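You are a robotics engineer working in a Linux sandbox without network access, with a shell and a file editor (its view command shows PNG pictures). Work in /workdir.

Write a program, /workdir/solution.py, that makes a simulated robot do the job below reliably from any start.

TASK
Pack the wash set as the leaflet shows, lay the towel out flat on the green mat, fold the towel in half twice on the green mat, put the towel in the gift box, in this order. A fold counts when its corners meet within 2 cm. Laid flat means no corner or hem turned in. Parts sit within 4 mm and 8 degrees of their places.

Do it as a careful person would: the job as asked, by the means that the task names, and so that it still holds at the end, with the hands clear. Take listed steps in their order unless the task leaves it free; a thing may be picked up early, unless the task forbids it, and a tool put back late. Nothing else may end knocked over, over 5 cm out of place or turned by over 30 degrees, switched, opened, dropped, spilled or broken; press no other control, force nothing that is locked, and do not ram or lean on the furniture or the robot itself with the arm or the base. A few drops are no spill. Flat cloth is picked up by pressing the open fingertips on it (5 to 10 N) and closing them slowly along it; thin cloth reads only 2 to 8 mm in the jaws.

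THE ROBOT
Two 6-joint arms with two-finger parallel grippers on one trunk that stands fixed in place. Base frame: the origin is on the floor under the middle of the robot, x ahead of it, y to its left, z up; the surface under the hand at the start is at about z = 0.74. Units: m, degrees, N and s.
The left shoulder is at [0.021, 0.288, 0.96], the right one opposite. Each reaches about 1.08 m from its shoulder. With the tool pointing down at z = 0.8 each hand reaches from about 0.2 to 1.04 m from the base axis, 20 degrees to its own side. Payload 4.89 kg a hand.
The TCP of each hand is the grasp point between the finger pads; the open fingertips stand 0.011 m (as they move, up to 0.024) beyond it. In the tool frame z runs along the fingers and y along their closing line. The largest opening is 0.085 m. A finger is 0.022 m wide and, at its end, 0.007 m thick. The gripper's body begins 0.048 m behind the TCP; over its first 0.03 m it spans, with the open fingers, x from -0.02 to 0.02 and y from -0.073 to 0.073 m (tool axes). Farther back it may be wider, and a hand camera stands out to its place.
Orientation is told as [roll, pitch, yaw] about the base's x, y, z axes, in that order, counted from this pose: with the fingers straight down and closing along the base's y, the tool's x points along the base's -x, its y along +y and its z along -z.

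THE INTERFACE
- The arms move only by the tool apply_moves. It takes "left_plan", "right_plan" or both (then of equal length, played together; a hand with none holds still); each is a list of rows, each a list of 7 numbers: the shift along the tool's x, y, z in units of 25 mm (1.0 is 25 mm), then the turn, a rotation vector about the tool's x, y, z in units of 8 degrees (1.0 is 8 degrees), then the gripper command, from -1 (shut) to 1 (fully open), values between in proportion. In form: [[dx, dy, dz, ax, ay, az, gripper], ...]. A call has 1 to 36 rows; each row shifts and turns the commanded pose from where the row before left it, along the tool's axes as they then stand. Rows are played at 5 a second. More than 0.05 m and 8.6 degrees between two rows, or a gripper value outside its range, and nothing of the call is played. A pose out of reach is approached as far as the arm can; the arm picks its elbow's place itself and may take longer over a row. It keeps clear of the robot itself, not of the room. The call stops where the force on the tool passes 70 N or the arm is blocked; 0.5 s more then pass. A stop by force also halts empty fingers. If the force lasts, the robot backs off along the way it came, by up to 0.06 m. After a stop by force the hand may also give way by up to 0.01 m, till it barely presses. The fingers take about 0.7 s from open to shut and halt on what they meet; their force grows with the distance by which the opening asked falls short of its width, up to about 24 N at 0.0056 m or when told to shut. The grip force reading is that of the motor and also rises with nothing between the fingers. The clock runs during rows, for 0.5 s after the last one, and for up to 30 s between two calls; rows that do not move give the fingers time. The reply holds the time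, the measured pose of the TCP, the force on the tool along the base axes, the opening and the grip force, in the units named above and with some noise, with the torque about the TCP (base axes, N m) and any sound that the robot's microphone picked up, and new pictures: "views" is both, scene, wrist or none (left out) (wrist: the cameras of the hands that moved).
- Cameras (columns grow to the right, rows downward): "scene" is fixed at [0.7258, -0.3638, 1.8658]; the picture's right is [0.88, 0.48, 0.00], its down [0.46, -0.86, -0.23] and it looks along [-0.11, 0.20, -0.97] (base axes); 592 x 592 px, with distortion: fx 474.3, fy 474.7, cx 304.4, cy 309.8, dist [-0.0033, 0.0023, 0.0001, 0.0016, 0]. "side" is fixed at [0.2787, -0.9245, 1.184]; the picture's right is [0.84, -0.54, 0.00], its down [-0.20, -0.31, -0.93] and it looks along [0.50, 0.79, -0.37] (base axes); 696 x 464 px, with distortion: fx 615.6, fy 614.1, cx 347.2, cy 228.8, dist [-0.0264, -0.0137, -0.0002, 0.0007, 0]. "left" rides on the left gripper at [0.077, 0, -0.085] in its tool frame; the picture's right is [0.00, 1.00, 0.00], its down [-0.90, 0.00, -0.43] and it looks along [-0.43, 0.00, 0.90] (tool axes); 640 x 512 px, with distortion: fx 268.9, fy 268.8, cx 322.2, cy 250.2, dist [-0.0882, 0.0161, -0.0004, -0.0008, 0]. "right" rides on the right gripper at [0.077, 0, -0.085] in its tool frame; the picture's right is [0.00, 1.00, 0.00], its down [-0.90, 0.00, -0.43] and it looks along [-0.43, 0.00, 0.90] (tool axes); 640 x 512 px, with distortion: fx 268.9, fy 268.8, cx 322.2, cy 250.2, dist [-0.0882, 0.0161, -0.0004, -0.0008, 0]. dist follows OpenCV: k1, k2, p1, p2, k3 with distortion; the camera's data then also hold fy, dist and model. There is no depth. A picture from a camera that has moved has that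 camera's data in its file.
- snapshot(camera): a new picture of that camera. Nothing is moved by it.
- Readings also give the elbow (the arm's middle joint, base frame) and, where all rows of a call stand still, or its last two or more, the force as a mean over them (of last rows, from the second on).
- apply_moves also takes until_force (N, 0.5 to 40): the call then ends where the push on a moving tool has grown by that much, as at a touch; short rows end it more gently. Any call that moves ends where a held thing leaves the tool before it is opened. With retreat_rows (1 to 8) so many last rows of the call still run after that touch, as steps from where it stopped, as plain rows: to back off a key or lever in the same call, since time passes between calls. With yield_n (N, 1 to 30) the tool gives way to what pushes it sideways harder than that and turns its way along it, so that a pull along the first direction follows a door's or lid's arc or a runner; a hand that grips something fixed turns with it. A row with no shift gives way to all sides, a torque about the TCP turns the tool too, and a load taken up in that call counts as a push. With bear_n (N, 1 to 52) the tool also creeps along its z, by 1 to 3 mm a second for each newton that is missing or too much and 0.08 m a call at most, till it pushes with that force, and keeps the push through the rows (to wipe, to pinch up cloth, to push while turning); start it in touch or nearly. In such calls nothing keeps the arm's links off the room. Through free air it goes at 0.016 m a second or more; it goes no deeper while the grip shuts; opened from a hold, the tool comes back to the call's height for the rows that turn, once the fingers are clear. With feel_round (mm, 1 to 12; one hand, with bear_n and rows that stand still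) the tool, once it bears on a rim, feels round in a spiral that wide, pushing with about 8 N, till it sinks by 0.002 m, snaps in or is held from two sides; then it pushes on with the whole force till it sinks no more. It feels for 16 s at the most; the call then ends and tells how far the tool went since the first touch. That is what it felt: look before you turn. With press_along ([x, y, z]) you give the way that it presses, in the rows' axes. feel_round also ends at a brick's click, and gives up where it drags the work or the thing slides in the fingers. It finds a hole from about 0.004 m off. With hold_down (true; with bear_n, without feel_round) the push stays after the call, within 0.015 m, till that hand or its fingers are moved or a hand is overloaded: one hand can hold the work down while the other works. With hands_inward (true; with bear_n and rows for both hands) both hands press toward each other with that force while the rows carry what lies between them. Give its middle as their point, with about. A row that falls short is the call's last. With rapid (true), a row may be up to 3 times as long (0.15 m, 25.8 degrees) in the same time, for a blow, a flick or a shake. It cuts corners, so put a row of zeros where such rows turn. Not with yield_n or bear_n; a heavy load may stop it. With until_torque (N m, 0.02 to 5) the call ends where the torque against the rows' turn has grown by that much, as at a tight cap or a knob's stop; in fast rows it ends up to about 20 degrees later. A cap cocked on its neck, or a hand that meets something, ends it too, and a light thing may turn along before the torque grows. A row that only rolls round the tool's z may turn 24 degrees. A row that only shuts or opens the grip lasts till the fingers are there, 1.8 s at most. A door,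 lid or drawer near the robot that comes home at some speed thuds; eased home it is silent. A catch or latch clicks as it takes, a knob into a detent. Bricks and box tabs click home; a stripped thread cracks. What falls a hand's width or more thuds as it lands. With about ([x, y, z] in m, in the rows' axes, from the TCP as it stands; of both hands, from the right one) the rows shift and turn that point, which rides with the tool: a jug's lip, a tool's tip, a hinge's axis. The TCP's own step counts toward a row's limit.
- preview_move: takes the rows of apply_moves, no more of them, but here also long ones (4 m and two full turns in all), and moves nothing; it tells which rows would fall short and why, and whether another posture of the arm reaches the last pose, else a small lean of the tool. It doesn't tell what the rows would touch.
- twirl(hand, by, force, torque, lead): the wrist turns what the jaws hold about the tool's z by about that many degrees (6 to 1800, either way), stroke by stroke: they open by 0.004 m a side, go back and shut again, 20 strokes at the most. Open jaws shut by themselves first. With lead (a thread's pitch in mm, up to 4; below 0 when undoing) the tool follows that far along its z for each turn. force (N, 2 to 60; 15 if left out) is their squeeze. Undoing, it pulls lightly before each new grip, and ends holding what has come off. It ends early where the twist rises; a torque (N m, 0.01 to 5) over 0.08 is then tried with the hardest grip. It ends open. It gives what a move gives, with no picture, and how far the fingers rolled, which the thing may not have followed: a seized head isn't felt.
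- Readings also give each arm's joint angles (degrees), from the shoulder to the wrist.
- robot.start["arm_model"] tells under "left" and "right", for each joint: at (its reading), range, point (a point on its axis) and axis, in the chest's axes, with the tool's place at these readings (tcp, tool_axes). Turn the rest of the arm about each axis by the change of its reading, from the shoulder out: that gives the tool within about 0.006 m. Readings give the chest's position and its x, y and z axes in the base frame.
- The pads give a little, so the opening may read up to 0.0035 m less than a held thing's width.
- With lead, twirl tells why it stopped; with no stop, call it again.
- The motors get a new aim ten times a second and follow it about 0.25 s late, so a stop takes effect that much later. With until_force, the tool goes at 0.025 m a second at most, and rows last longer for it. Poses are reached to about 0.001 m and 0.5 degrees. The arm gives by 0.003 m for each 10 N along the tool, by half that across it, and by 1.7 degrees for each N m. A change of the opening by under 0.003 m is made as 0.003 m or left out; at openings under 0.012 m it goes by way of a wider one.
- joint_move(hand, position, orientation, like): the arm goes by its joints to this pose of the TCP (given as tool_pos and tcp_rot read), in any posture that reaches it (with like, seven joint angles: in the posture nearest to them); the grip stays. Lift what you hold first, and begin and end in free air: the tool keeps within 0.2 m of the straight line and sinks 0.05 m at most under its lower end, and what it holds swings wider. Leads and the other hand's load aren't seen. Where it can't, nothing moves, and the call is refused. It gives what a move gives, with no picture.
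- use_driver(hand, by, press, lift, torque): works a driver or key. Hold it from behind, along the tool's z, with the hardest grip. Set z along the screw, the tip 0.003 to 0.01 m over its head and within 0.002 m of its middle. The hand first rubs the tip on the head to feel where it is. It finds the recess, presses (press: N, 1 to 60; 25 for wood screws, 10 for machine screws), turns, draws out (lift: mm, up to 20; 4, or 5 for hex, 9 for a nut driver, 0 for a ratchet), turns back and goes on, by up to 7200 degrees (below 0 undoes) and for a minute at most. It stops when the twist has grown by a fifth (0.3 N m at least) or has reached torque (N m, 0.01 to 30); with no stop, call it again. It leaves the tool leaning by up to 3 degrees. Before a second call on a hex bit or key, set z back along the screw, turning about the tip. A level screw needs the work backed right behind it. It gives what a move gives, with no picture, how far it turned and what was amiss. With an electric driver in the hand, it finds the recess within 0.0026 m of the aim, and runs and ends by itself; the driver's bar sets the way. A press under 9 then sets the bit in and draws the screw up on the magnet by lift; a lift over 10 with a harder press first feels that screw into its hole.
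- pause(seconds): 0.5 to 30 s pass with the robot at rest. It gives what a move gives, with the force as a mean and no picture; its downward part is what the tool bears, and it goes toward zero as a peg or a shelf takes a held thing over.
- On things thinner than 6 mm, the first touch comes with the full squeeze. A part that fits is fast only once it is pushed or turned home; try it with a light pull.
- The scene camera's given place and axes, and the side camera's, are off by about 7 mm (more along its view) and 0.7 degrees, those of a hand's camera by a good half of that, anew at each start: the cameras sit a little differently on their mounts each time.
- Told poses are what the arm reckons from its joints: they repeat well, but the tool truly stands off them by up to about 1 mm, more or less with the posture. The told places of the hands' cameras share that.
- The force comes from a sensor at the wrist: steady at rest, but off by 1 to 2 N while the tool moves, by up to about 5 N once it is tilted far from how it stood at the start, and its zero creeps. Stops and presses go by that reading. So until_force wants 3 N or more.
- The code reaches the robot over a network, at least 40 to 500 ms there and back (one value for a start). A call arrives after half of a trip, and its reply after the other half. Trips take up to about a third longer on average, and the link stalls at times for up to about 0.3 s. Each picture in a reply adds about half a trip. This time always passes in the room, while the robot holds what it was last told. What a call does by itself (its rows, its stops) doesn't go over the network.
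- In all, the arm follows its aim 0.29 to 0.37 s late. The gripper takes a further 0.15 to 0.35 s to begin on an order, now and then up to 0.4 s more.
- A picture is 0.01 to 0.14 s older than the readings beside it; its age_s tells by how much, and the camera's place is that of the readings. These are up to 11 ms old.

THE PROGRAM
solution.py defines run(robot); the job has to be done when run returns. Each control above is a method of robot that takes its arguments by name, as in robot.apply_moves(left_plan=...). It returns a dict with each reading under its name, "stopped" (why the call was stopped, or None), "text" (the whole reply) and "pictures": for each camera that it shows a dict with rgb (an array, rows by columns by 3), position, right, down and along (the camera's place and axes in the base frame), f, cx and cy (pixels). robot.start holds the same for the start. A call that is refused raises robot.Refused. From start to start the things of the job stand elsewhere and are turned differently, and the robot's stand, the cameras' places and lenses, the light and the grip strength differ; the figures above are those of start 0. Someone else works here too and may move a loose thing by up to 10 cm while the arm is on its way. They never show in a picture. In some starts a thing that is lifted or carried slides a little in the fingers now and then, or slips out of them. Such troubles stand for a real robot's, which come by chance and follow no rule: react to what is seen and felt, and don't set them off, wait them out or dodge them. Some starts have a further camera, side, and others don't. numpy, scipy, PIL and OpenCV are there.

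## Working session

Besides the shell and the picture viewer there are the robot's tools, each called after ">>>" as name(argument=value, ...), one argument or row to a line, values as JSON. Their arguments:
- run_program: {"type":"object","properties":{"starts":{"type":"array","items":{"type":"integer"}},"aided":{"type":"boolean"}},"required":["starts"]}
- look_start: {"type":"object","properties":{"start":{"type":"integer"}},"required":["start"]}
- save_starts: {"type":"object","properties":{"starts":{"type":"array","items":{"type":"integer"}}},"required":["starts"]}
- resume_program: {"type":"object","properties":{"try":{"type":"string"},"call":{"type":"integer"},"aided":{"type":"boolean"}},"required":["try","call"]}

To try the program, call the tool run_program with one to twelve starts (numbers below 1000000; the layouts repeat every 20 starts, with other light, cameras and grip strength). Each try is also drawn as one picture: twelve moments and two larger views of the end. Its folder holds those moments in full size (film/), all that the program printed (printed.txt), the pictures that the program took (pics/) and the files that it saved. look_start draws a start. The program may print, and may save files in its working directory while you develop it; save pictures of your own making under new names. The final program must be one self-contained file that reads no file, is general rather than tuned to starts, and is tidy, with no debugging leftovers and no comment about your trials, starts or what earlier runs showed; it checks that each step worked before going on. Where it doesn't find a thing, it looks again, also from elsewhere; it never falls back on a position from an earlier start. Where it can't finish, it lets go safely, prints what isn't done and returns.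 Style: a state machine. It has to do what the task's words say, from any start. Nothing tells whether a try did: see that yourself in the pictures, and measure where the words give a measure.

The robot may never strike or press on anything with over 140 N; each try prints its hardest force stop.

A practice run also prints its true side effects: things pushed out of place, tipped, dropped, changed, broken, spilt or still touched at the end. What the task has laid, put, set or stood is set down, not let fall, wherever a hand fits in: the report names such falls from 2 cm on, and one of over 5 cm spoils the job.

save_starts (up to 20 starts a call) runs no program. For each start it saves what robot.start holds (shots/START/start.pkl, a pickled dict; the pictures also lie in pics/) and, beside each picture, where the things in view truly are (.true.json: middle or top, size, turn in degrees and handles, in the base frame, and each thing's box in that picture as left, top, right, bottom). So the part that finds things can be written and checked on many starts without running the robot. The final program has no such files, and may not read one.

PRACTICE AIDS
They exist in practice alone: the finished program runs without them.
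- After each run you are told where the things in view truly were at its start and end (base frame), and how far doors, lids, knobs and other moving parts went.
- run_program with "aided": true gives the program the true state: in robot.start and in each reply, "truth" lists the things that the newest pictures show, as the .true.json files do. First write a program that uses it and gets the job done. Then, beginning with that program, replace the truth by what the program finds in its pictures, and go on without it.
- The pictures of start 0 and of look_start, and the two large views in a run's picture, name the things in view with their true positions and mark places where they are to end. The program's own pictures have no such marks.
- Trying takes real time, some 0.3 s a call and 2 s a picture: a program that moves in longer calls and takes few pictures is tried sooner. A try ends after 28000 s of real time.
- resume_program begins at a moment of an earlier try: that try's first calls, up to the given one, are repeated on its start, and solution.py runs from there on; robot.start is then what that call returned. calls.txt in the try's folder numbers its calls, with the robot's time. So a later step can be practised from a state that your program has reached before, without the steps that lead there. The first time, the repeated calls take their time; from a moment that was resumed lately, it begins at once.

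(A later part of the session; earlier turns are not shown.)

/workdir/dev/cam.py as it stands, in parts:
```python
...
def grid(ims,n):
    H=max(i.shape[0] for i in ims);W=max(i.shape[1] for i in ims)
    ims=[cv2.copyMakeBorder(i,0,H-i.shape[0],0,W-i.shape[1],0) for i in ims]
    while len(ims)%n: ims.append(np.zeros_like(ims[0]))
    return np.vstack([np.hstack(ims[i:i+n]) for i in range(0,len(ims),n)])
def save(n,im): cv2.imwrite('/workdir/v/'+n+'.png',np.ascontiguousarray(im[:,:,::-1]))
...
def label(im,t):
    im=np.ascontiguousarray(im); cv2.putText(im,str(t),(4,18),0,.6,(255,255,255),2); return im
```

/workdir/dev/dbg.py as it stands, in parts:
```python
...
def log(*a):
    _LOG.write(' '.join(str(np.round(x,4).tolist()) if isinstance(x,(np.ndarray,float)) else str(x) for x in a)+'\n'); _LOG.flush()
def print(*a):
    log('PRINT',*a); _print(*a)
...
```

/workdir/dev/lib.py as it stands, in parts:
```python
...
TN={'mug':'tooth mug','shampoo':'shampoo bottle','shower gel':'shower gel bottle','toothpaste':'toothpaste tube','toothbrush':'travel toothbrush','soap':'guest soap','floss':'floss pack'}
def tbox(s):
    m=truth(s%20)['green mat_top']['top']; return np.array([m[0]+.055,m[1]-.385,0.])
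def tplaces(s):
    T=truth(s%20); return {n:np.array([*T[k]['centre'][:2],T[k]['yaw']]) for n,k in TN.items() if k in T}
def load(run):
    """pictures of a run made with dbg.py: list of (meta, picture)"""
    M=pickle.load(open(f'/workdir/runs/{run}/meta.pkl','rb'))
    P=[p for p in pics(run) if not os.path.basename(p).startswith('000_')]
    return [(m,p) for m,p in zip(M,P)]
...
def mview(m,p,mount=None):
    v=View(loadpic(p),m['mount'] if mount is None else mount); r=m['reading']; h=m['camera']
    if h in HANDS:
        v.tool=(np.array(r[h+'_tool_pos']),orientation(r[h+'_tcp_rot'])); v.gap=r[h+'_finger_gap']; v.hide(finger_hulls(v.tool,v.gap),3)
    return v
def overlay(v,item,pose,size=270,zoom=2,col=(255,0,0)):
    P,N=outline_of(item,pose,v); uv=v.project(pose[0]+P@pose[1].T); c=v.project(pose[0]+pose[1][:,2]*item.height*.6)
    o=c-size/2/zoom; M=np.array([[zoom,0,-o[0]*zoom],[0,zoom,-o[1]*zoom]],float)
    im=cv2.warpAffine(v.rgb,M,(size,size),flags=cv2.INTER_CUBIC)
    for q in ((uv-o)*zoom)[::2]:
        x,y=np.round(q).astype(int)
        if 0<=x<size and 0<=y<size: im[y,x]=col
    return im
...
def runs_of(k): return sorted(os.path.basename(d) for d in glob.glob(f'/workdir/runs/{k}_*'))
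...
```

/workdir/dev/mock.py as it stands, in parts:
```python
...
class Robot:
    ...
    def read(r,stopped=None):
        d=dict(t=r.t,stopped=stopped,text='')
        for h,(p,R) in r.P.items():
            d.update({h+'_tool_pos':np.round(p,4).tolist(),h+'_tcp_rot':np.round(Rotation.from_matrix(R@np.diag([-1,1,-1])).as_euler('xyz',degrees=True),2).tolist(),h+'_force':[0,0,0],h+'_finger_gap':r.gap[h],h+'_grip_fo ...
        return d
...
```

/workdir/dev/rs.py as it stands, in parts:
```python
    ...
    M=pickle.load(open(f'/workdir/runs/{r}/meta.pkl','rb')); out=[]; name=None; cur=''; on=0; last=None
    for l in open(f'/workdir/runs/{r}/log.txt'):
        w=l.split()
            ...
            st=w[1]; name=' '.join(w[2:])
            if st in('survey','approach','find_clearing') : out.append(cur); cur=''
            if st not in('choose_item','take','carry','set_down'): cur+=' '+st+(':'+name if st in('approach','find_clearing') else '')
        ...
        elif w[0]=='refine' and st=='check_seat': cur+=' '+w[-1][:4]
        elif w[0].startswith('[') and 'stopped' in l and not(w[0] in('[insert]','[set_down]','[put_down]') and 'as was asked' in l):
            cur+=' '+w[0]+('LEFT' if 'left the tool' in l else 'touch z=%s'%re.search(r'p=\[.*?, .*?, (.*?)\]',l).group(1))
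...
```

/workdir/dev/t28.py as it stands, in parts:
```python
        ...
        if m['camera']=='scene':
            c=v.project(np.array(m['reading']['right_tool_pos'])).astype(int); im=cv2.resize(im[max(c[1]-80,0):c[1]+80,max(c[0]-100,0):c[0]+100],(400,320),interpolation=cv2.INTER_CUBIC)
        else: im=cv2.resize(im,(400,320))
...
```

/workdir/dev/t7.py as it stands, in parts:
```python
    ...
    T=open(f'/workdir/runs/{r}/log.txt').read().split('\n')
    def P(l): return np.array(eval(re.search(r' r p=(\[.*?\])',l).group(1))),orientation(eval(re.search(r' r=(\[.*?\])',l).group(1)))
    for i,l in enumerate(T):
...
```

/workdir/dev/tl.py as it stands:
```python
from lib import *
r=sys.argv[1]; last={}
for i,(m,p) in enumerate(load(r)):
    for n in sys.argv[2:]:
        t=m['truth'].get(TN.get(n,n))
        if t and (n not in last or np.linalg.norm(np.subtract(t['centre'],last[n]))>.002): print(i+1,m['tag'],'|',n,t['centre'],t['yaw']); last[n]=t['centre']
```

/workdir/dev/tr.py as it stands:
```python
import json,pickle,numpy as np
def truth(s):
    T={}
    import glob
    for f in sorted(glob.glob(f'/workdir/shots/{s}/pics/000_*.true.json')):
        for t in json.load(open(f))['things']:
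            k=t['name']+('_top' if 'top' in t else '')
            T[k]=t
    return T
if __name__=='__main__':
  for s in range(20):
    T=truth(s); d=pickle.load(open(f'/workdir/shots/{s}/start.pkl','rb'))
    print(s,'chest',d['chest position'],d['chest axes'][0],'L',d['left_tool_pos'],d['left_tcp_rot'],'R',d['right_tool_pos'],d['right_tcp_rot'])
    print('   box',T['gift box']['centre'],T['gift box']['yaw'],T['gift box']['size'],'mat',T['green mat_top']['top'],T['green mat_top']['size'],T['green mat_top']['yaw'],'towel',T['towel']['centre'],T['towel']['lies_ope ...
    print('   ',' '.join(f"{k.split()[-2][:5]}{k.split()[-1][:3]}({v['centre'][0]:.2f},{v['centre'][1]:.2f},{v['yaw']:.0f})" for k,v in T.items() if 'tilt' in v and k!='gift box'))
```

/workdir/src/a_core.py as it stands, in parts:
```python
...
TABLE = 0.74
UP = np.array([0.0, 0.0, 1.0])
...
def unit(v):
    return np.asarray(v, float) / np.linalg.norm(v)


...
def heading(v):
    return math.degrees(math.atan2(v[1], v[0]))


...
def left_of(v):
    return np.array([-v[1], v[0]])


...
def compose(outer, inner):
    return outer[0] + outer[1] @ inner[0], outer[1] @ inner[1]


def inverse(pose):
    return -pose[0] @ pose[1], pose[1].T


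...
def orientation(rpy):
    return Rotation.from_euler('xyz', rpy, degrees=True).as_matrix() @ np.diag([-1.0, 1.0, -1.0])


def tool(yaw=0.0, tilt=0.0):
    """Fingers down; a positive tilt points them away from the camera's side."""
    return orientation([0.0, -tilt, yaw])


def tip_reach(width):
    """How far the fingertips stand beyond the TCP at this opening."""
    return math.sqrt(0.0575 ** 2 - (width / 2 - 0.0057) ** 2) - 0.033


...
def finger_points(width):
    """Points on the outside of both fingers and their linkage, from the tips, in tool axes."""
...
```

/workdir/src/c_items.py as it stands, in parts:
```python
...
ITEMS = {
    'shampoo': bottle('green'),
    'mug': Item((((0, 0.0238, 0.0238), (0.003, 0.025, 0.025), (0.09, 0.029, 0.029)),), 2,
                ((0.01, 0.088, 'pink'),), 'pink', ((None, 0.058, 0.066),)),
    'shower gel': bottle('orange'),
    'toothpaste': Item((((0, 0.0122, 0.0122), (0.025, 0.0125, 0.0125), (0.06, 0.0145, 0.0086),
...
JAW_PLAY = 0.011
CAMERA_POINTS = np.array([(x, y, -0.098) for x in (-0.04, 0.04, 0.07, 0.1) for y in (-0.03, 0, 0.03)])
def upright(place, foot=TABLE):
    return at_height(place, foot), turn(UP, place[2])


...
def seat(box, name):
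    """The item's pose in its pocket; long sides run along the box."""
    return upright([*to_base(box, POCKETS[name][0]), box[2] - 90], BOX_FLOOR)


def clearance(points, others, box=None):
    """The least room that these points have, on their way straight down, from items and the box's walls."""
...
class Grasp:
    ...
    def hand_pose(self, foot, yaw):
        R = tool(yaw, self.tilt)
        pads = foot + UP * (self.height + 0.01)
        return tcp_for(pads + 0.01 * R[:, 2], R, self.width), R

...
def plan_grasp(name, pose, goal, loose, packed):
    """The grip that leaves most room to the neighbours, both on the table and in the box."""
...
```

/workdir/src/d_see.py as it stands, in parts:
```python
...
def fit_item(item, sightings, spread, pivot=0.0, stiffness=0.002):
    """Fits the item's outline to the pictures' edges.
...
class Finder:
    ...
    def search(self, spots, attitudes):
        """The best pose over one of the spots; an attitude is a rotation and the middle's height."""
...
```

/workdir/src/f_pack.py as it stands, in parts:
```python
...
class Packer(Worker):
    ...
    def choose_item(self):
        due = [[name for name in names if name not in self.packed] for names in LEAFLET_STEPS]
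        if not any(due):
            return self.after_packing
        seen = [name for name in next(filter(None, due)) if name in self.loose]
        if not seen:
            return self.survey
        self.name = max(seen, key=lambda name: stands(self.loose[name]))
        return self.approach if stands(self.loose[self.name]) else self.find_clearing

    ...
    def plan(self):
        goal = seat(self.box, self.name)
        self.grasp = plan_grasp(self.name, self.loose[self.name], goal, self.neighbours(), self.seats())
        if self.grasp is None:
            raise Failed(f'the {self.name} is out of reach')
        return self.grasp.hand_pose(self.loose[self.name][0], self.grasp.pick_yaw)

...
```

```bash
cd /workdir/dev; cat > t37.py <<'EOF'
from lib import *
import re
for r in runs_of('015')+runs_of('020')+runs_of('010'):
    try: L=load(r)
    except Exception as e: continue
    lines=open(f'/workdir/runs/{r}/log.txt').read().split('\n')
    name=None; grasp=None; looks=[]; held=[]; out=[]; hops=0; lastlook=None
    def flush():
        global looks,held,hops
        if len(looks)>=2 and grasp is not None and len(held)==2:
            T0=np.array(L[pre-1][0]['truth'][TN[name]]['centre']); h0=(T0-grasp[0])@grasp[1]
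            d=[]
            for k in looks[-2:]:
                m=L[k-1][0]; rd=m['reading']; p=np.array(rd['right_tool_pos']); R=orientation(rd['right_tcp_rot'])
                d.append(np.round(1000*((np.array(m['truth'][TN[name]]['centre'])-p)@R-h0),1))
            g=held[1][1]-held[0][1]
            if g>.03 or np.abs(d[1]).max()>1.6 or hops>4: print(r,name,looks[-1],'true',d[0],d[1],'gain %.3f'%g,held[0][0],held[1][0],'hops',hops)
            ALL.append((r,name,g,hops))
        looks=[];held=[];hops=0
    ALL=globals().get('ALL',[])
    st=None
    for l in lines:
        w=l.split()
        if not w: continue
        if w[0]=='STATE':
            if w[1] in('approach','survey','after_packing','find_clearing'): flush(); grasp=None
            st=w[1]
            if st=='approach': name=' '.join(w[2:])
        elif w[0]=='look':
            if st=='approach': pre=int(w[1])
            if st=='carry': looks.append(int(w[1]))
        elif w[0] in('[seize]','[take]') and st=='take':
            grasp=(np.array(eval(re.search(r'p=(\[.*?\])',l).group(1))),orientation(eval(re.search(r' r=(\[.*?\])',l).group(1))))
        elif w[0]=='held': held.append((' '.join(w[1:7]).replace(', ',','),float(w[-1])))
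        elif w[0]=='[insert]' and 'as was asked' in l: hops+=1
    flush()
print(len(ALL)); import collections
for n in ITEMS: print(n,sorted(a[3] for a in ALL if a[1]==n))
EOF
python3 t37.py
```

```text
015_start1 toothpaste 22 true [ 0.8 -1.8  0.1] [ 0.5 -0.9  2.1] gain 0.056 [1.1,1.5,-0.0] [1.2,0.4,1.3] [-0.6,1.4,-4.7] [0.2,3.2,-0.4] hops 1
015_start1 floss 30 true [0.3 1.6 0.5] [ 0.6  1.8 -0.2] gain 0.062 [-0.3,-1.3,-0.2] [-0.1,0.0,-0.0] [-0.2,0.7,-4.6] [-1.6,-0.0,-0.1] hops 8
015_start12 mug 14 true [ 0.1 -0.6 -0.3] [ 0.  -1.   0.2] gain 0.046 [0.2,-0.0,-0.2] [-0.3,0.8,0.0] [0.1,0.0,-1.9] [0.1,-1.0,0.0] hops 1
015_start12 toothpaste 22 true [-0.1 -0.4 -0.3] [-0.9 -0.2  0.1] gain 0.032 [0.7,-0.7,-0.0] [0.1,1.6,0.3] [-1.4,-0.6,-6.2] [-0.1,2.5,0.4] hops 1
015_start12 floss 30 true [-0.1  0.5  0.2] [-0.7  0.8  0.1] gain 0.102 [0.0,0.7,-0.3] [-0.2,0.1,0.3] [-0.1,-1.1,-4.4] [1.9,0.1,0.2] hops 2
015_start12 soap 34 true [ 1.2 -0.2  0.3] [ 0.8 -0.5 -0.5] gain 0.045 [-0.2,2.4,-0.1] [0.0,-0.3,0.6] [0.3,3.9,-3.2] [-1.1,0.1,-0.0] hops 8
015_start14 shampoo 10 true [0.6 1.7 0.7] [ 0.3  2.1 -0. ] gain 0.011 [-0.1,-0.6,-0.1] [0.3,0.8,0.0] [-0.5,-0.3,-0.9] [0.4,0.7,0.0] hops 1
015_start14 mug 14 true [ 0.5  1.8 -0.3] [-0.   2.3 -0.7] gain 0.010 [0.9,-0.8,-0.2] [0.1,-0.3,0.0] [0.8,-0.8,-0.9] [0.1,-0.9,0.0] hops 1
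015_start14 toothpaste 22 true [ 0.6 -2.   0.2] [ 0.9 -1.7  0.6] gain 0.000 [1.4,-0.3,-0.0] [-0.3,-0.3,-0.5] [1.1,-0.4,-0.9] [-0.3,-0.7,-0.6] hops 13
015_start14 floss 30 true [-0.1  0.7 -0.1] [-0.7  0.3 -0.6] gain 0.066 [0.3,-0.2,-0.1] [-0.2,0.2,0.4] [0.0,-2.2,-4.5] [2.0,0.1,0.0] hops 8
015_start15 floss 30 true [-1.5  1.3 -0.1] [-0.2  2.   0.3] gain 0.071 [0.7,-0.2,-0.2] [-0.4,0.1,-0.2] [0.4,-2.2,-4.8] [1.9,-0.0,-0.3] hops 2
015_start15 soap 34 true [ 0.1  0.1 -0.6] [-0.2 -0.   0.3] gain 0.046 [0.9,-0.2,-0.2] [0.3,-0.4,0.0] [0.8,-1.1,-2.7] [1.3,-0.0,-0.3] hops 2
015_start17 toothpaste 22 true [ 0.3 -0.1  0.2] [ 0.1  0.4 -0.2] gain 0.007 [1.7,1.3,-0.0] [0.4,-0.1,-0.2] [1.9,1.3,0.9] [0.4,1.2,-0.0] hops 5
015_start17 floss 30 true [-0.6  0.1 -0.5] [-0.9 -0.4 -0.6] gain 0.056 [1.0,0.9,-0.2] [1.5,-0.4,0.4] [0.3,-1.4,-3.4] [2.0,-0.2,0.1] hops 1
015_start17 soap 34 true [-0.4 -0.4 -0. ] [ 0.2  0.6 -0.2] gain 0.043 [0.6,-1.8,-0.1] [0.2,-0.1,0.1] [0.4,-2.9,-2.6] [1.2,0.0,0.1] hops 2
015_start2 toothpaste 26 true [0.2 0.1 0.4] [ 0.2 -0.4  0. ] gain 0.041 [0.1,0.3,-0.0] [0.5,0.9,0.8] [-1.7,-0.1,-4.8] [-0.7,2.9,-0.9] hops 4
015_start22 mug 14 true [0.2 2.3 0.2] [ 0.7  1.9 -0.8] gain -0.001 [0.9,-0.7,-0.0] [-0.2,-0.5,0.0] [1.0,-0.6,-0.2] [-0.1,-0.9,0.0] hops 1
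015_start22 toothpaste 22 true [-0.   0.4  0.5] [ 0.1  0.3 -0.1] gain 0.046 [1.5,1.3,-0.0] [0.8,-0.2,0.8] [-0.8,1.4,-6.8] [0.2,2.0,0.2] hops 0
015_start22 floss 30 true [0.4 0.3 0.2] [ 0.1  1.1 -0.6] gain 0.031 [0.7,1.6,-0.1] [1.5,-0.1,0.5] [0.6,0.4,-2.6] [2.4,-0.2,0.3] hops 1
015_start3 toothpaste 22 true [0.3 0.3 0.4] [0.3 0.4 0.4] gain 0.031 [-0.2,-1.1,-0.0] [-0.3,-2.2,0.1] [1.7,-1.1,-5.4] [-0.4,-2.4,-0.2] hops 1
015_start3 toothbrush 26 true [-0.5  0.8 -0.9] [ 0.6  0.6 -0.5] gain 0.009 [0.3,1.2,-0.1] [-0.4,-0.1,0.5] [0.5,1.2,-1.4] [-0.3,0.4,-0.0] hops 5
015_start3 floss 30 true [-0.4  1.   0.1] [ 0.   0.9 -0.3] gain 0.045 [0.1,0.1,-0.1] [0.9,-0.1,0.6] [-0.2,-1.4,-3.0] [1.8,0.1,0.3] hops 2
015_start58 toothpaste 26 true [-0.4  0.3  5.2] [-0.4 -0.3  4.6] gain 0.038 [1.5,0.7,-0.1] [0.9,0.8,1.0] [-1.3,0.7,-8.6] [0.3,3.0,-0.0] hops 3
015_start58 floss 34 true [-0.6 -1.   0.2] [-0.1 -0.7  0.1] gain 0.053 [-1.0,0.3,-0.1] [1.1,0.1,0.5] [-1.0,-1.1,-3.4] [2.3,0.2,0.3] hops 2
015_start6 mug 14 true [-0.6 -0.3  0.1] [-0.5 -0.5  0.9] gain 0.051 [1.3,-0.4,-0.0] [-0.1,-1.2,0.0] [0.1,-0.4,-2.8] [0.2,-1.8,0.0] hops 1
015_start6 floss 34 true [-0.4  0.2  2.1] [-0.5 -0.1  2.2] gain 0.113 [-0.2,2.3,-0.1] [0.3,0.0,0.8] [-0.9,-1.4,-7.0] [2.3,0.4,0.3] hops 2
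015_start8 toothpaste 22 true [-0.6 -0.2  0.5] [-0.5 -0.6  0.2] gain 0.039 [0.5,1.3,-0.0] [0.6,2.0,0.5] [-1.8,1.3,-5.7] [0.5,3.1,0.2] hops 1
015_start8 floss 34 true [0.3 1.5 0. ] [0.4 1.3 0.6] gain 0.039 [1.0,2.2,-0.1] [2.0,-0.2,0.5] [0.9,0.6,-3.3] [3.3,-0.2,-0.0] hops 12
015_start8 soap 38 true [-0.  -0.3  0.2] [-0.2 -0.5  0.4] gain 0.031 [1.2,-1.4,-0.1] [0.1,0.4,0.6] [1.1,-3.1,-3.7] [1.4,-0.2,0.2] hops 1
015_start9 shampoo 10 true [-0.7 -0.4  1.2] [-0.4 -0.5  3.1] gain 0.007 [0.4,0.0,-0.1] [-0.1,1.0,0.0] [0.0,0.1,-1.2] [0.0,0.6,0.0] hops 1
015_start9 floss 30 true [ 0.2 -0.8  0.2] [-0.6  0.   0.3] gain 0.041 [-0.3,1.5,-0.1] [1.8,0.1,-0.0] [-0.0,0.0,-3.5] [3.4,0.3,0.4] hops 5
015_start9 soap 34 true [-0.1 -0.   0. ] [-0.  -0.1  4.6] gain -0.002 [0.0,0.3,-0.0] [-0.9,0.1,-0.1] [0.0,0.1,-0.7] [-0.7,0.1,-0.1] hops 1
020_start10 shampoo 25 true [ 0.6  0.7 -0.4] [ 0.4  0.1 -0.7] gain 0.039 [0.7,-0.3,0.2] [0.2,-0.1,0.0] [1.3,-0.4,2.0] [0.2,0.7,0.0] hops 1
020_start10 toothpaste 33 true [ 0.5 -0.3 -0.4] [-0.   0.5  0.1] gain 0.016 [0.8,-3.6,-0.0] [-1.3,-0.4,0.3] [0.6,-2.4,-4.5] [1.5,-0.2,0.4] hops 34
020_start11 shampoo 10 true [ 0.4 -2.7  4.8] [ 0.5 -3.2  4.8] gain 0.074 [1.0,0.5,-0.1] [0.5,2.7,0.0] [-0.6,0.3,-3.8] [0.4,1.1,0.0] hops 1
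020_start11 toothpaste 49 true [ 0.4  0.  -0.2] [-0.3  0.7  3.3] gain -0.003 [-1.0,1.4,-0.0] [0.1,-0.5,0.2] [1.8,1.3,-9.2] [0.9,-3.6,-0.4] hops 1
020_start11 floss 69 true [-0.  -0.2 -0.2] [ 0.4  0.4 -0.2] gain 0.004 [1.0,-0.7,-0.1] [0.2,-0.4,-0.7] [0.7,-0.6,-0.7] [0.2,-0.6,-0.8] hops 5
020_start13 toothbrush 40 true [-1.3 -2.2  0.1] [-1.4 -2.3  0.3] gain 0.074 [4.2,-0.0,0.1] [0.2,-1.7,0.2] [2.9,-0.1,-3.7] [0.1,4.7,0.2] hops 34
020_start13 toothbrush 46 true [-0.1  0.9 -0.5] [ 0.5  2.1 -0.1] gain 0.002 [1.9,-0.2,-0.0] [0.3,-0.8,-0.3] [1.2,-0.1,-2.2] [0.4,-1.6,-0.1] hops 5
020_start13 floss 50 true [-0.5 -0.1 -0.1] [-0.3 -0.   0.6] gain 0.039 [0.1,2.0,-0.0] [2.8,0.1,0.4] [-0.4,0.4,-3.7] [4.3,0.3,0.4] hops 4
020_start13 soap 61 true [-0.3  0.2  0.1] [-0.5  1.7  0.6] gain 0.004 [-0.2,0.2,-0.1] [0.3,-0.0,0.2] [-0.1,0.5,-0.8] [-0.0,-0.1,0.3] hops 1
020_start14 toothpaste 29 true [0.7 1.  0.5] [0.6 0.6 1.3] gain 0.035 [0.3,0.9,0.0] [0.6,2.3,0.5] [-1.2,0.9,-4.3] [0.6,3.3,0.1] hops 1
020_start14 toothbrush 46 true [-0.9 -0.3 -0.1] [-0.7 -0.2 -0.9] gain 0.002 [-0.7,0.6,-0.0] [0.5,0.6,-0.4] [-1.4,0.5,-2.2] [0.5,-0.2,-0.3] hops 5
020_start14 soap 58 true [ 0.5  2.8 -0.6] [ 0.7  1.7 -0.1] gain 0.003 [1.0,-0.2,-0.1] [0.0,-0.5,0.2] [0.8,-3.3,-14.1] [-4.9,-0.3,-0.6] hops 1
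020_start4 floss 44 true [-0.1  1.2  0.5] [0.8 1.  0.7] gain 0.043 [0.0,1.0,-0.1] [0.4,-0.0,0.7] [-0.2,-0.8,-3.9] [1.9,0.2,0.7] hops 1
020_start4 soap 63 true [  0.4  -2.1 -22.1] [  0.3  -2.  -21.4] gain 0.001 [0.2,-0.3,0.0] [0.3,-0.2,0.6] [0.2,-0.3,0.1] [0.4,-0.3,0.6] hops 1
020_start6 mug 14 true [-0.5 -1.7  0.9] [-0.1 -1.6  0.6] gain 0.041 [1.3,-1.0,0.0] [-0.4,-0.9,0.0] [-0.1,-1.0,-2.9] [-0.3,-0.7,0.0] hops 1
020_start9 toothpaste 22 true [-0.3  0.5 -0.2] [-0.8  0.4 -0.7] gain 0.054 [-0.3,0.3,-0.0] [0.7,-0.7,-0.8] [1.9,-0.1,-6.2] [-0.1,-4.8,0.2] hops 1
020_start9 shower gel 33 true [0.4 0.2 0.4] [0.2 0.9 0.1] gain 0.006 [-0.5,-0.1,-0.1] [0.1,0.8,0.0] [-0.9,-0.0,-0.9] [0.1,0.6,0.0] hops 34
020_start9 toothbrush 46 true [0.3 0.5 0. ] [-0.3  0.1  0.2] gain 0.010 [-0.0,0.0,-0.0] [0.0,0.3,0.2] [-0.7,-0.1,-2.3] [0.1,-0.4,0.1] hops 6
020_start9 floss 50 true [ 0.  -0.4  0.5] [-0.3 -0.4  0.3] gain 0.081 [0.0,-0.3,-0.1] [0.7,0.0,-0.0] [0.2,-2.4,-5.3] [2.5,0.3,0.5] hops 2
020_start9 soap 61 true [0.2 0.5 0.3] [0.6 0.4 0.3] gain 0.031 [-0.6,1.2,-0.1] [-0.5,-0.0,-0.0] [-0.7,2.3,-3.1] [-1.3,0.4,-0.0] hops 1
010_start46 floss 30 true [-0.2  0.3 -0.4] [-0.1  0.1 -0.1] gain 0.054 [0.5,-0.6,-0.1] [0.6,0.2,1.0] [0.2,-2.1,-3.4] [1.8,0.1,0.5] hops 2
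010_start46 soap 34 true [ 0.6  0.9 -1.2] [ 0.2  2.1 -0.5] gain 0.002 [0.5,0.3,-0.1] [-0.7,-0.0,0.3] [0.4,0.0,-0.3] [-0.7,0.1,0.2] hops 1
010_start58 toothpaste 22 true [-0.1 -0.7 -0.7] [-0.1 -0.8  0.3] gain 0.035 [0.3,-0.8,-0.0] [-0.2,2.0,0.1] [-1.6,-0.7,-5.2] [-0.2,2.6,0.1] hops 1
010_start58 floss 30 true [ 0.3 -0.8  0.2] [-0.2 -1.1  0.4] gain 0.037 [-0.8,2.2,-0.0] [2.7,0.5,0.3] [-0.9,0.9,-3.3] [4.2,0.3,0.3] hops 5
010_start58 soap 34 true [-0.9 -0.  -0.2] [-0.2  0.8 -0.2] gain 0.042 [-0.8,-0.6,-0.1] [1.5,0.1,-0.0] [-0.7,-1.4,-2.1] [2.2,0.2,-0.3] hops 1
144
shampoo [1, 1, 1, 1, 1, 1, 1, 1, 1, 1, 1, 1, 1, 1, 1, 1, 1, 1, 1, 1, 1, 1]
mug [1, 1, 1, 1, 1, 1, 1, 1, 1, 1, 1, 1, 1, 1, 1, 1, 1, 1, 1, 1, 1, 1]
shower gel [1, 1, 1, 1, 1, 1, 1, 1, 1, 1, 1, 1, 1, 1, 1, 1, 1, 1, 1, 1, 34]
toothpaste [0, 1, 1, 1, 1, 1, 1, 1, 1, 1, 1, 1, 1, 1, 1, 1, 3, 4, 5, 13, 34]
toothbrush [1, 1, 1, 1, 1, 1, 1, 1, 1, 1, 1, 1, 1, 1, 1, 3, 4, 5, 5, 5, 6, 34]
floss [1, 1, 1, 1, 2, 2, 2, 2, 2, 2, 2, 4, 5, 5, 5, 8, 8, 12]
soap [1, 1, 1, 1, 1, 1, 1, 1, 1, 1, 1, 1, 1, 2, 2, 2, 3, 8]
```

```bash
cd /workdir/dev; cat > t38.py <<'EOF'
from lib import *
def tpose(m,n):
    t=m['truth'][TN[n]]; c=np.array(t['centre']); return upright([*c[:2],t['yaw']],c[2]-ITEMS[n].height/2)
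if __name__=='__main__':
  ims=[]
  for r,ks,n in (('020_start9',(49,50),'floss'),('015_start12',(29,30),'floss'),('020_start9',(21,22),'toothpaste'),('015_start12',(21,22),'toothpaste'),('015_start12',(33,34),'soap'),('020_start10',(32,33),'toothpaste')):
    L=load(r)
    for k in ks:
        m,p=L[k-1]; v=mview(m,p); ims.append(label(overlay(v,ITEMS[n],tpose(m,n),330,2.4),f'{r} {k}'))
    print(m['truth'][TN[n]])
  save('a',grid(ims,4))
EOF
python3 t38.py
```

```text
{'name': 'floss pack', 'centre': [0.751, -0.455, 0.834], 'size': [0.037, 0.017, 0.058], 'yaw': 90.0, 'tilt': 0, 'foot_top_z': [0.805, 0.863]}
{'name': 'floss pack', 'centre': [0.652, -0.47, 0.835], 'size': [0.037, 0.017, 0.058], 'yaw': -90.0, 'tilt': 1, 'foot_top_z': [0.806, 0.864]}
{'name': 'toothpaste tube', 'centre': [0.817, -0.391, 0.859], 'size': [0.037, 0.025, 0.106], 'yaw': -89.0, 'tilt': 0, 'foot_top_z': [0.806, 0.912]}
{'name': 'toothpaste tube', 'centre': [0.718, -0.391, 0.859], 'size': [0.037, 0.025, 0.106], 'yaw': -90.0, 'tilt': 0, 'foot_top_z': [0.806, 0.912]}
{'name': 'guest soap', 'centre': [0.653, -0.407, 0.839], 'size': [0.051, 0.023, 0.066], 'yaw': 90.0, 'tilt': 0, 'foot_top_z': [0.806, 0.872]}
{'name': 'toothpaste tube', 'centre': [0.719, -0.44, 0.858], 'size': [0.037, 0.025, 0.106], 'yaw': 90.0, 'tilt': 0, 'foot_top_z': [0.805, 0.911]}
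```

View /workdir/v/a.png

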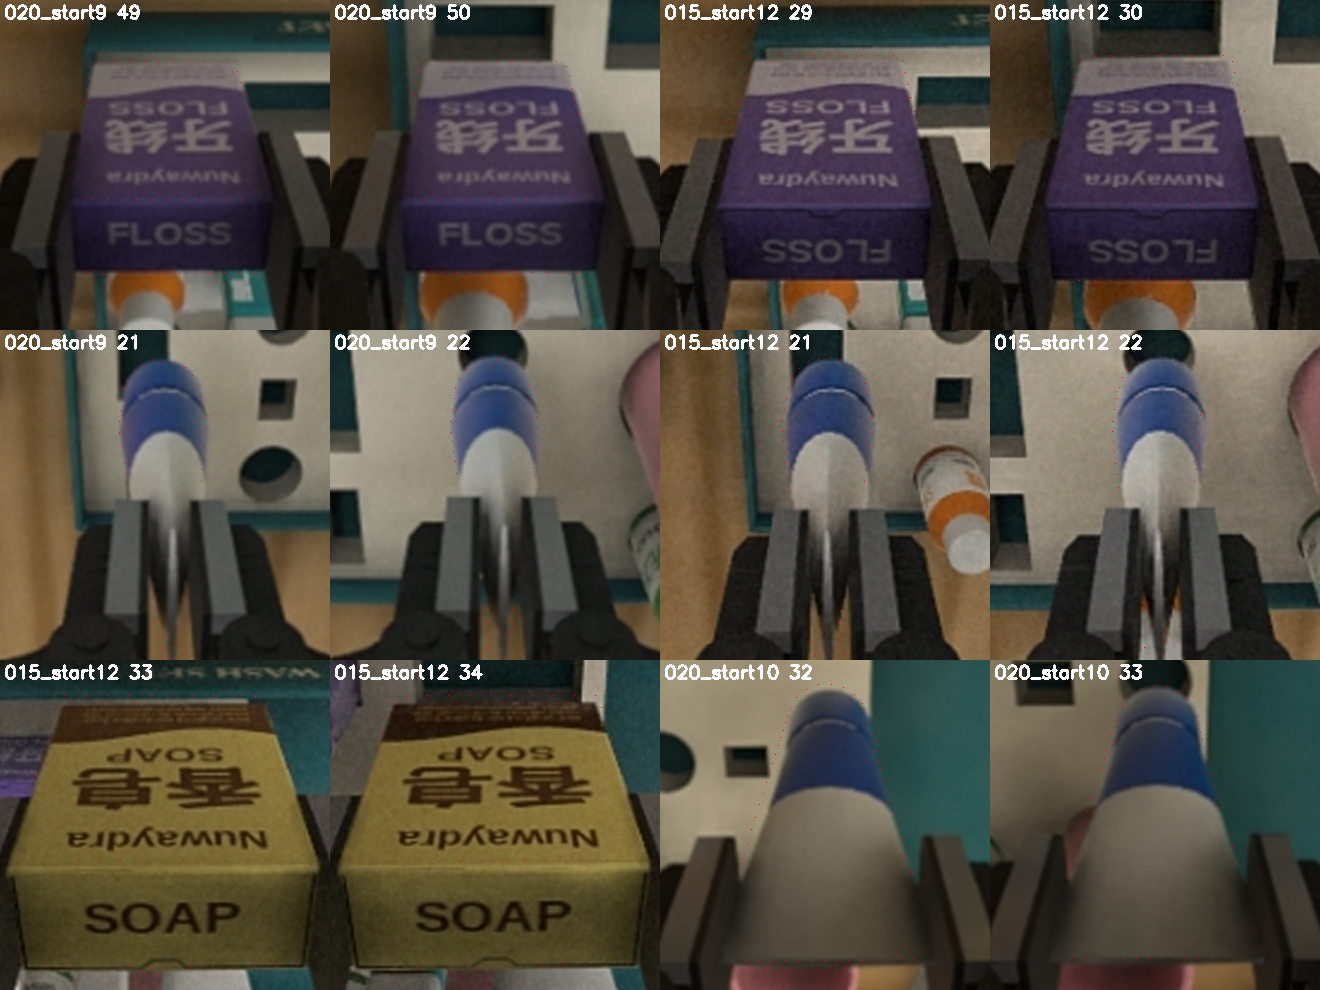

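```bash
cd /workdir/dev; cat > t39.py <<'EOF'
from lib import *
import re
def carries(runs):
  for r in runs:
    try: L=load(r)
    except Exception as e: continue
    name=None; hand=None; looks=[]; G=None; st=None
    for l in open(f'/workdir/runs/{r}/log.txt'):
        w=l.split()
        if not w: continue
        if w[0]=='STATE':
            if w[1]=='insert' and hand is not None and len(looks)>=2:
                R=tool(G.pick_yaw,G.tilt); p0,_=G.hand_pose(np.zeros(3),G.pick_yaw); foot=hand[0]-p0
                it=ITEMS[name]; ang=[g[0] for g in it.grips if abs(g[1]-G.width)<1e-4][0]
                yaw=heading(R[:,0]) if ang is None else G.pick_yaw-ang-90
                f,a=compose(inverse(hand),upright([*foot[:2],yaw],TABLE)); 
                yield dict(r=r,name=name,G=G,held=(f*(1,0,1),a),looks=[L[k-1] for k in looks[-2:]],k=looks[-1])
            if w[1]=='approach': name=' '.join(w[2:]); looks=[]; hand=None
            st=w[1]
        elif w[0]=='plan_grasp': G=eval(l.strip().split(' ',1)[1].replace('np.float64',''))
        elif w[0]=='look' and st=='carry': looks.append(int(w[1]))
        elif w[0] in('[seize]','[take]') and st=='take':
            hand=(np.array(eval(re.search(r'p=(\[.*?\])',l).group(1))),orientation(eval(re.search(r' r=(\[.*?\])',l).group(1))))
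VAR={'cur':(1.5,1.0,.15,.7,.6),'tight':(1.0,.35,.15,.4,.3),'nolean':(1.5,.1,.15,.5,.1),'sink':(1.2,.3,1.0,.5,.3)}
if __name__=='__main__':
  out=[]
  for c in carries(runs_of('015')+runs_of('020')):
    n=c['name']; it=ITEMS[n]; V=[mview(m,p) for m,p in c['looks']]; held=c['held']; t=c['looks'][1][0]['truth'][TN[n]]
    true=np.array(t['centre']); e={}
    def err(h):
        f=compose(V[1].tool,h); d=(f[0]-true)[:2]; u=unit(V[1].tool[1][:2,0]); return 1000*np.array([d@u,d@left_of(u)])
    e['dead']=err(held); across=abs(held[1][1])>.7
    for k,(slide,lean,sink,s2,l2) in VAR.items():
        ch,_=fit_item(it,[(v,compose(v.tool,held)) for v in V],[*np.where(across[:2],s2,slide),sink,*np.where(across[:2],lean,l2),1.-it.is_round],c['G'].height+.01)
        e[k]=err(compose(held,ch))
    out.append((c['r'],n,c['G'],t['tilt'],e))
  pickle.dump([(a,b,vars(g),t,e) for a,b,g,t,e in out],open('/tmp/held.pkl','wb'))
  for n in ITEMS:
    print(n)
    for k in ['dead',*VAR]:
        E=np.array([o[4][k] for o in out if o[1]==n]); print('  %-7s'%k,'mean',np.round(E.mean(0),1),'sd',np.round(E.std(0),1),'max',np.round(np.sort(np.linalg.norm(E,axis=1))[-3:],1))
EOF
time python3 t39.py
```

```text
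shampoo
  dead    mean [0.5 0. ] sd [1.  0.6] max [1.9 1.9 2.5]
  cur     mean [0.5 0.1] sd [0.8 0.8] max [1.5 2.  2.2]
  tight   mean [1. 0.] sd [1.  0.7] max [2.3 2.7 3.3]
  nolean  mean [ 1.6 -0.1] sd [1.4 0.8] max [2.7 3.3 5.7]
  sink    mean [0.6 0. ] sd [0.8 0.8] max [2.  2.  2.2]
mug
  dead    mean [-0.2  0.1] sd [1.1 0.5] max [1.9 2.2 2.2]
  cur     mean [ 0.6 -0.2] sd [1.1 0.7] max [2.  2.1 2.9]
  tight   mean [ 0.4 -0.2] sd [1.  0.7] max [1.6 1.7 2.5]
  nolean  mean [ 0.4 -0.2] sd [0.9 0.6] max [1.5 1.5 2.3]
  sink    mean [ 0.1 -0.2] sd [0.9 0.7] max [1.6 1.9 2.2]
shower gel
  dead    mean [ 0.2 -0.1] sd [1.1 0.3] max [1.5 1.6 1.9]
  cur     mean [-0.  0.] sd [1.1 0.6] max [1.7 1.7 1.8]
  tight   mean [ 0.3 -0. ] sd [1.1 0.5] max [1.7 1.8 1.9]
  nolean  mean [ 0.8 -0.2] sd [1.2 0.7] max [2.3 2.4 2.6]
  sink    mean [ 0.2 -0. ] sd [1.1 0.6] max [1.7 1.7 1.8]
toothpaste
  dead    mean [-0.4 -0.1] sd [0.8 0.4] max [1.6 1.9 2.2]
  cur     mean [0.2 0.1] sd [1.  0.9] max [1.6 1.7 3.7]
  tight   mean [0.3 0.1] sd [0.6 0.8] max [1.4 1.4 1.6]
  nolean  mean [ 0.5 -0. ] sd [0.7 0.8] max [1.5 1.5 1.7]
  sink    mean [-0.1  0.1] sd [0.6 0.8] max [1.4 1.4 1.9]
toothbrush
  dead    mean [0. 0.] sd [1.  0.5] max [1.6 2.1 2.4]
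  cur     mean [-0.   0.2] sd [1.5 0.8] max [1.7 1.8 5.7]
  tight   mean [-0.   0.1] sd [0.9 0.7] max [1.5 1.6 1.9]
  nolean  mean [0.2 0. ] sd [1.1 0.8] max [1.8 2.  2.4]
  sink    mean [-0.3  0.1] sd [1.  0.8] max [1.9 2.1 3.2]
floss
  dead    mean [-0.   0.1] sd [0.8 0.4] max [1.3 1.3 1.3]
  cur     mean [ 0.9 -0.1] sd [1.  0.6] max [2.3 2.5 2.5]
  tight   mean [ 0.5 -0.1] sd [0.9 0.5] max [1.6 1.6 2.4]
  nolean  mean [ 0.4 -0.1] sd [0.9 0.5] max [1.6 1.6 2.3]
  sink    mean [-0.4 -0. ] sd [0.7 0.6] max [1.5 1.7 2.1]
soap
  dead    mean [0.6 0.1] sd [0.6 0.4] max [1.1 1.3 1.9]
  cur     mean [-0.1 -0.3] sd [1.  0.7] max [1.8 2.  2.6]
  tight   mean [-0.4 -0.3] sd [0.8 0.7] max [1.8 1.9 2. ]
  nolean  mean [-0.2 -0.3] sd [1.  0.7] max [1.7 2.  2.7]
  sink    mean [-0.7 -0.3] sd [0.9 0.7] max [1.8 1.9 2.4]
real	1m31.323s
user	1m29.049s
sys	0m2.247s
```

```bash
cd /workdir; n=$(grep -n "STATE put_back" runs/020_start10/log.txt | head -1 | cut -d: -f1); sed -n "$((n-75)),$((n-66))p;$((n-3)),$((n+6))p" runs/020_start10/log.txt | cut -c1-250; cd dev; python3 tl.py 020_start10 toothpaste toothbrush floss | head -30; python3 rs.py 020_start10 020_start13 020_start9
```

```text
  [carry] t=360.1/604 r p=[0.7189, -0.4403, 0.9103] r=[0.1, 0.1, -0.1] F=[0.2, 0.1, -1.9] gap=0.0365 gf=17.4 
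  look 33 right carry toothpaste
    held [0.8, -3.6, -0.0] [-1.3, -0.4, 0.3] 0.48060545
    held [0.6, -2.4, -4.5] [1.5, -0.2, 0.4] 0.49659646
    fit_mark ([0.7258, -0.3795, 0.1394],[],1.000)
    track_box True
STATE insert toothpaste
  [insert] t=362.7/609 r p=[0.7144, -0.4418, 0.8793] r=[0.1, 0.1, -0.1] F=[0.0, 0.1, -1.5] gap=0.0365 gf=17.0 
  [insert] t=364.5/611 r p=[0.7146, -0.4416, 0.8709] r=[0.0, 0.1, -0.1] F=[0.7, -0.1, -0.6] gap=0.0365 gf=17.5 stopped in row 5 (right hand): the force on the tool changed by as much as was asked; the commanded pose now lies on the row's line, as far
  [insert] t=365.9/613 r p=[0.7155, -0.4415, 0.8744] r=[0.1, 0.2, -0.1] F=[0.3, 0.1, -2.1] gap=0.0365 gf=16.8 
  [insert] t=460.5/726 r p=[0.717, -0.4389, 0.8707] r=[0.1, 0.0, -0.1] F=[1.3, -0.1, -0.3] gap=0.0365 gf=17.2 stopped in row 3 (right hand): the force on the tool changed by as much as was asked; the commanded pose now lies on the row's line, as far 
  [insert] t=462.1/728 r p=[0.711, -0.4421, 0.8737] r=[0.1, 0.1, -0.1] F=[1.4, 0.2, -2.0] gap=0.0365 gf=16.4 
  [insert] t=463.5/729 r p=[0.7114, -0.4421, 0.8707] r=[0.1, 0.1, -0.1] F=[1.2, 0.1, -0.3] gap=0.0365 gf=17.2 stopped in row 3 (right hand): the force on the tool changed by as much as was asked; the commanded pose now lies on the row's line, as far 
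STATE put_back toothpaste
  [put_back] t=468.8/734 r p=[0.5642, -0.4554, 0.8653] r=[0.1, 0.2, -83.6] F=[0.6, 0.3, -1.9] gap=0.036 gf=16.8 
  [put_back] t=471.3/737 r p=[0.5642, -0.4554, 0.8419] r=[0.1, 0.2, -84.1] F=[0.4, -0.4, -0.8] gap=0.036 gf=17.1 stopped in row 8 (right hand): the force on the tool changed by as much as was asked; the commanded pose now lies on the row's line, as f
STATE lost toothpaste
  [lost] t=473.3/738 r p=[0.5642, -0.4554, 0.8419] r=[0.1, 0.2, -84.1] F=[0.2, -0.3, -1.8] gap=0.0467 gf=0.1 
STATE survey toothpaste
  [survey] t=474.7/739 r p=[0.5642, -0.4552, 0.9006] r=[0.1, 0.1, -84.1] F=[0.4, 0.0, -2.1] gap=0.0467 gf=0.1 
1 calibrate None | toothpaste [0.565, -0.458, 0.793] 6.0
1 calibrate None | toothbrush [0.572, -0.418, 0.797] -90.0
1 calibrate None | floss [0.551, -0.332, 0.769] -15.0
32 carry toothpaste | toothpaste [0.658, -0.441, 0.921] 90.0
33 carry toothpaste | toothpaste [0.719, -0.44, 0.858] 90.0
34 survey toothpaste | toothpaste [0.597, -0.481, 0.749] 178.0
34 survey toothpaste | toothbrush [0.602, -0.369, 0.748] 2.0
34 survey toothpaste | floss [0.56, -0.295, 0.748] -15.0
== 020_start10
 find_box calibrate
 survey s.39 s.31 s.35 s.41 s.33 s.39 s.31
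 approach:shampoo g32 TOPPLE lost
 survey s.07 L0.32 s.29 s.37 s.36 s.33 s.39 s.43
 find_clearing:shampoo pick_up #17@[0.541, -0.283, 0.756] g32 lay_aside stand_up #18 g317
 approach:shampoo g317 [carry]LEFT lost
 survey s.33 s.33 s.31 s.32 s.38 s.30
 approach:shower gel g317 TOPPLE lost
 survey s.07 L0.29 s.42 s.35 s.38 s.32
 approach:toothpaste g365 insert put_back [put_back]touch z=0.8419 lost
 survey s.07 L0.31 s.10 L0.24 s.13 L0.15 s.19 L0.47 s.39
 find_clearing:shower gel pick_up #38@[0.534, -0.537, 0.756] g317 lay_aside stand_up #39 g317
 find_clearing:toothpaste pick_up #45@[0.597, -0.481, 0.749] [seize]touch z=0.8004 !seize
 survey s.12 L0.23 s.11 L0.13 s.20 L0.47 s.32
 find_clearing:toothpaste pick_up #50@[0.597, -0.481, 0.749] [seize]touch z=0.7894 !seize
 survey s.10 L0.25 s.15 L0.36 s.19 L0.46 s.30
 find_clearing:toothpaste pick_up #55@[0.597, -0.481, 0.749] [seize]touch z=0.801 !seize
 survey s.09 L0.23 s.11 L0.18 s.22 s.39
 find_clearing:toothpaste pick_up #60@[0.597, -0.481, 0.749] [seize]touch z=0.7892 !seize
 survey s.11 L0.22 s.11 L0.21 s.21 s.31
 find_clearing:toothpaste pick_up #65@[0.597, -0.481, 0.749] [seize]touch z=0.8012 !seize
 survey s.11 L0.25 s.13 L0.36 s.15 L0.45 s.31
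 find_clearing:toothpaste pick_up #70@[0.597, -0.481, 0.749] [seize]touch z=0.7889 !seize
 survey s.10 L0.23 s.14 L0.20 s.20 L0.47 s.38
 find_clearing:toothpaste
== 020_start13
 find_box calibrate
 survey s.33 s.32 s.32 s.26 s.31 s.35 s.31
 approach:shampoo g319 TOPPLE lost
 survey s.07 L0.39 s.34 s.31 s.27 s.30 s.38 s.32
 find_clearing:shampoo pick_up #17@[0.645, -0.339, 0.756] g315 lay_aside stand_up #18 g315
 approach:toothbrush g16 TOPPLE lost
 survey s.13 L0.25 s.35 s.38
 find_clearing:toothbrush pick_up #36@[0.644, -0.33, 0.75] g16 lay_aside stand_up #37 g16
 approach:toothbrush g199 insert put_back [put_back]touch z=0.8519 lost
 survey s.30 s.35 s.31
 approach:soap g511 TOPPLE lost
 survey s.18 L0.31
 find_clearing:soap pick_up #57@[0.59, -0.199, 0.751] g507 lay_aside stand_up #58 g507
 survey s.13 L0.14
 find_clearing:soap pick_up #67@[0.751, -0.357, 0.777] [seize]touch z=0.8267 !seize
 survey s.21
 approach:soap !confirm
 survey s.14 L0.16
 find_clearing:soap pick_up #76@[0.751, -0.357, 0.777] !confirm
 survey s.13 L0.12
 survey s.19 L0.14
 approach:soap !confirm
 survey s.15 L0.16
 find_clearing:soap pick_up #88@[0.751, -0.357, 0.777] !confirm
 survey s.14 L0.15
 find_clearing:soap pick_up #93@[0.751, -0.357, 0.777] !confirm
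 survey s.20 L0.21
 find_clearing:soap pick_up #98@[0.751, -0.357, 0.777] !confirm
 survey s.14 L0.16
 find_clearing:soap
== 020_start9
 find_box calibrate
 survey s.36 s.37 s.37 s.29 s.35 s.45 s.36
 approach:shower gel g318 TOPPLE lost
 survey s.06 L0.41 s.31 s.37 s.44 s.40
 approach:toothbrush g159 TOPPLE lost
 survey s.07 L0.39 s.12 L0.31 s.43 s.42
 find_clearing:shower gel pick_up #29@[0.633, -0.48, 0.756] g318 lay_aside stand_up #30 g314
 approach:shower gel g314 insert put_back [put_back]touch z=0.8153 lost
 survey s.33 s.11 L0.34 s.45 s.38
 find_clearing:toothbrush pick_up #42@[0.648, -0.354, 0.748] g2 lay_aside stand_up #43 g2
 approach:soap g511 TOPPLE lost
 survey s.19 L0.45
 find_clearing:soap pick_up #57@[0.604, -0.308, 0.751] g507 lay_aside stand_up #58 g511
 approach:soap g507 insert check_seat 0.29 <lambda>
```

```bash
cd /workdir/dev; cat > t40.py <<'EOF'
from lib import *
import itertools
def room(name,g,pose,others,yaw,box=None):
    p,R=g.hand_pose(pose[0],yaw); pts=np.vstack([finger_points(g.width+JAW_PLAY),CAMERA_POINTS])+UP*tip_reach(g.width)
    return clearance(p+pts@R.T,others,box)
full=ITEMS['toothpaste'].grips
for s in range(20):
    box=tbox(s); P={n:upright(p) for n,p in tplaces(s).items()}
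    row=[]
    for grips,order in ((full,('shower gel','toothpaste','toothbrush')),(full[:1],('shower gel','toothpaste','toothbrush')),(full[:1],('shower gel','toothbrush','toothpaste'))):
        ITEMS['toothpaste'].grips=grips
        loose={n:p for n,p in P.items() if n not in('mug','shampoo')}; packed={n:seat(box,n) for n in('mug','shampoo')}; o=''
        for n in order:
            if n not in loose: o+=' ?'+n; continue
            pose=loose.pop(n); g=plan_grasp(n,pose,seat(box,n),loose,packed)
            o+=' %s w%2d t%2d %2d/%2d'%(n[5:8],g.width*1000,g.tilt,1000*room(n,g,pose,loose,g.pick_yaw),1000*room(n,g,seat(box,n),packed,g.put_yaw)); packed[n]=seat(box,n)
        row.append(o)
    print(s,row[0],'|',row[1][18:] if row[1]!=row[0] else '=','|',row[2][18:])
EOF
python3 t40.py
```

```text
0  r g w32 t 0 20/20 pas w 9 t 0 20/20 bru w16 t 0 20/15 | = |  bru w16 t 0 20/20 pas w 9 t 0 20/13
1  r g w32 t 0 20/20 pas w 9 t 0 20/20 bru w16 t 0 20/15 | = |  bru w16 t 0 20/20 pas w 9 t 0 20/13
2  r g w32 t 0 11/20 pas w 9 t 0 20/20 bru w16 t 0 20/15 | = |  bru w16 t 0 20/20 pas w 9 t 0 20/13
3  r g w32 t 0 20/20 pas w 9 t 0 20/20 bru w16 t 0 20/15 | = |  bru w16 t 0 20/20 pas w 9 t 0 20/13
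4  r g w32 t 0 15/20 pas w 9 t 0 20/20 bru w16 t 0 20/15 | = |  bru w16 t 0 20/20 pas w 9 t 0 20/13
5  r g w32 t 0 20/20 pas w 9 t 0 20/20 bru w16 t 0 20/15 | = |  bru w16 t 0 20/20 pas w 9 t 0 20/13
6  r g w32 t 0 17/20 pas w 9 t 0 20/20 bru w16 t 0 20/15 | = |  bru w16 t 0 20/20 pas w 9 t 0 20/13
7  r g w32 t 0 20/20 pas w 9 t 0 13/20 bru w16 t 0 20/15 | = |  bru w16 t 0 20/20 pas w 9 t 0 20/13
8  r g w32 t 0 20/20 pas w 9 t 0 11/20 bru w16 t 0 20/15 | = |  bru w16 t 0 17/20 pas w 9 t 0 20/13
9  r g w32 t 0 16/20 pas w 9 t 0 15/20 bru w16 t 0 18/15 | = |  bru w16 t 0 18/20 pas w 9 t 0 15/13
10  r g w32 t 0 12/20 pas w36 t 0 13/20 bru w16 t 0 20/15 |  pas w 9 t 5  5/20 bru w16 t 0 20/15 |  bru w16 t 0 20/20 pas w 9 t 0 20/13
11  r g w32 t 0 15/20 pas w 9 t 0 20/20 bru w16 t 0 20/15 | = |  bru w16 t 0 20/20 pas w 9 t 0 20/13
12  r g w32 t 0 20/20 pas w 9 t 0 20/20 bru w16 t 0 20/15 | = |  bru w16 t 0 20/20 pas w 9 t 0 20/13
13  r g w32 t 0 20/20 pas w 9 t 0 20/20 bru w16 t 0 20/15 | = |  bru w16 t 0 20/20 pas w 9 t 0 20/13
14  r g w32 t 0 12/20 pas w 9 t 0 20/20 bru w16 t 0 20/15 | = |  bru w16 t 0 20/20 pas w 9 t 0 20/13
15  r g w32 t 0 20/20 pas w 9 t 0 20/20 bru w16 t 0 20/15 | = |  bru w16 t 0 20/20 pas w 9 t 0 20/13
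16  r g w32 t 0 20/20 pas w 9 t 0 20/20 bru w16 t 0 20/15 | = |  bru w16 t 0 15/20 pas w 9 t 0 20/13
17  r g w32 t 0 20/20 pas w 9 t 0 17/20 bru w16 t 0 20/15 | = |  bru w16 t 0 20/20 pas w 9 t 0 20/13
18  r g w32 t 0 17/20 pas w 9 t 0 20/20 bru w16 t 0 18/15 | = |  bru w16 t 0 18/20 pas w 9 t 0 20/13
19  r g w32 t 0 17/20 pas w 9 t 0 20/20 bru w16 t 0 20/15 | = |  bru w16 t 0 20/20 pas w 9 t 0 20/13
```

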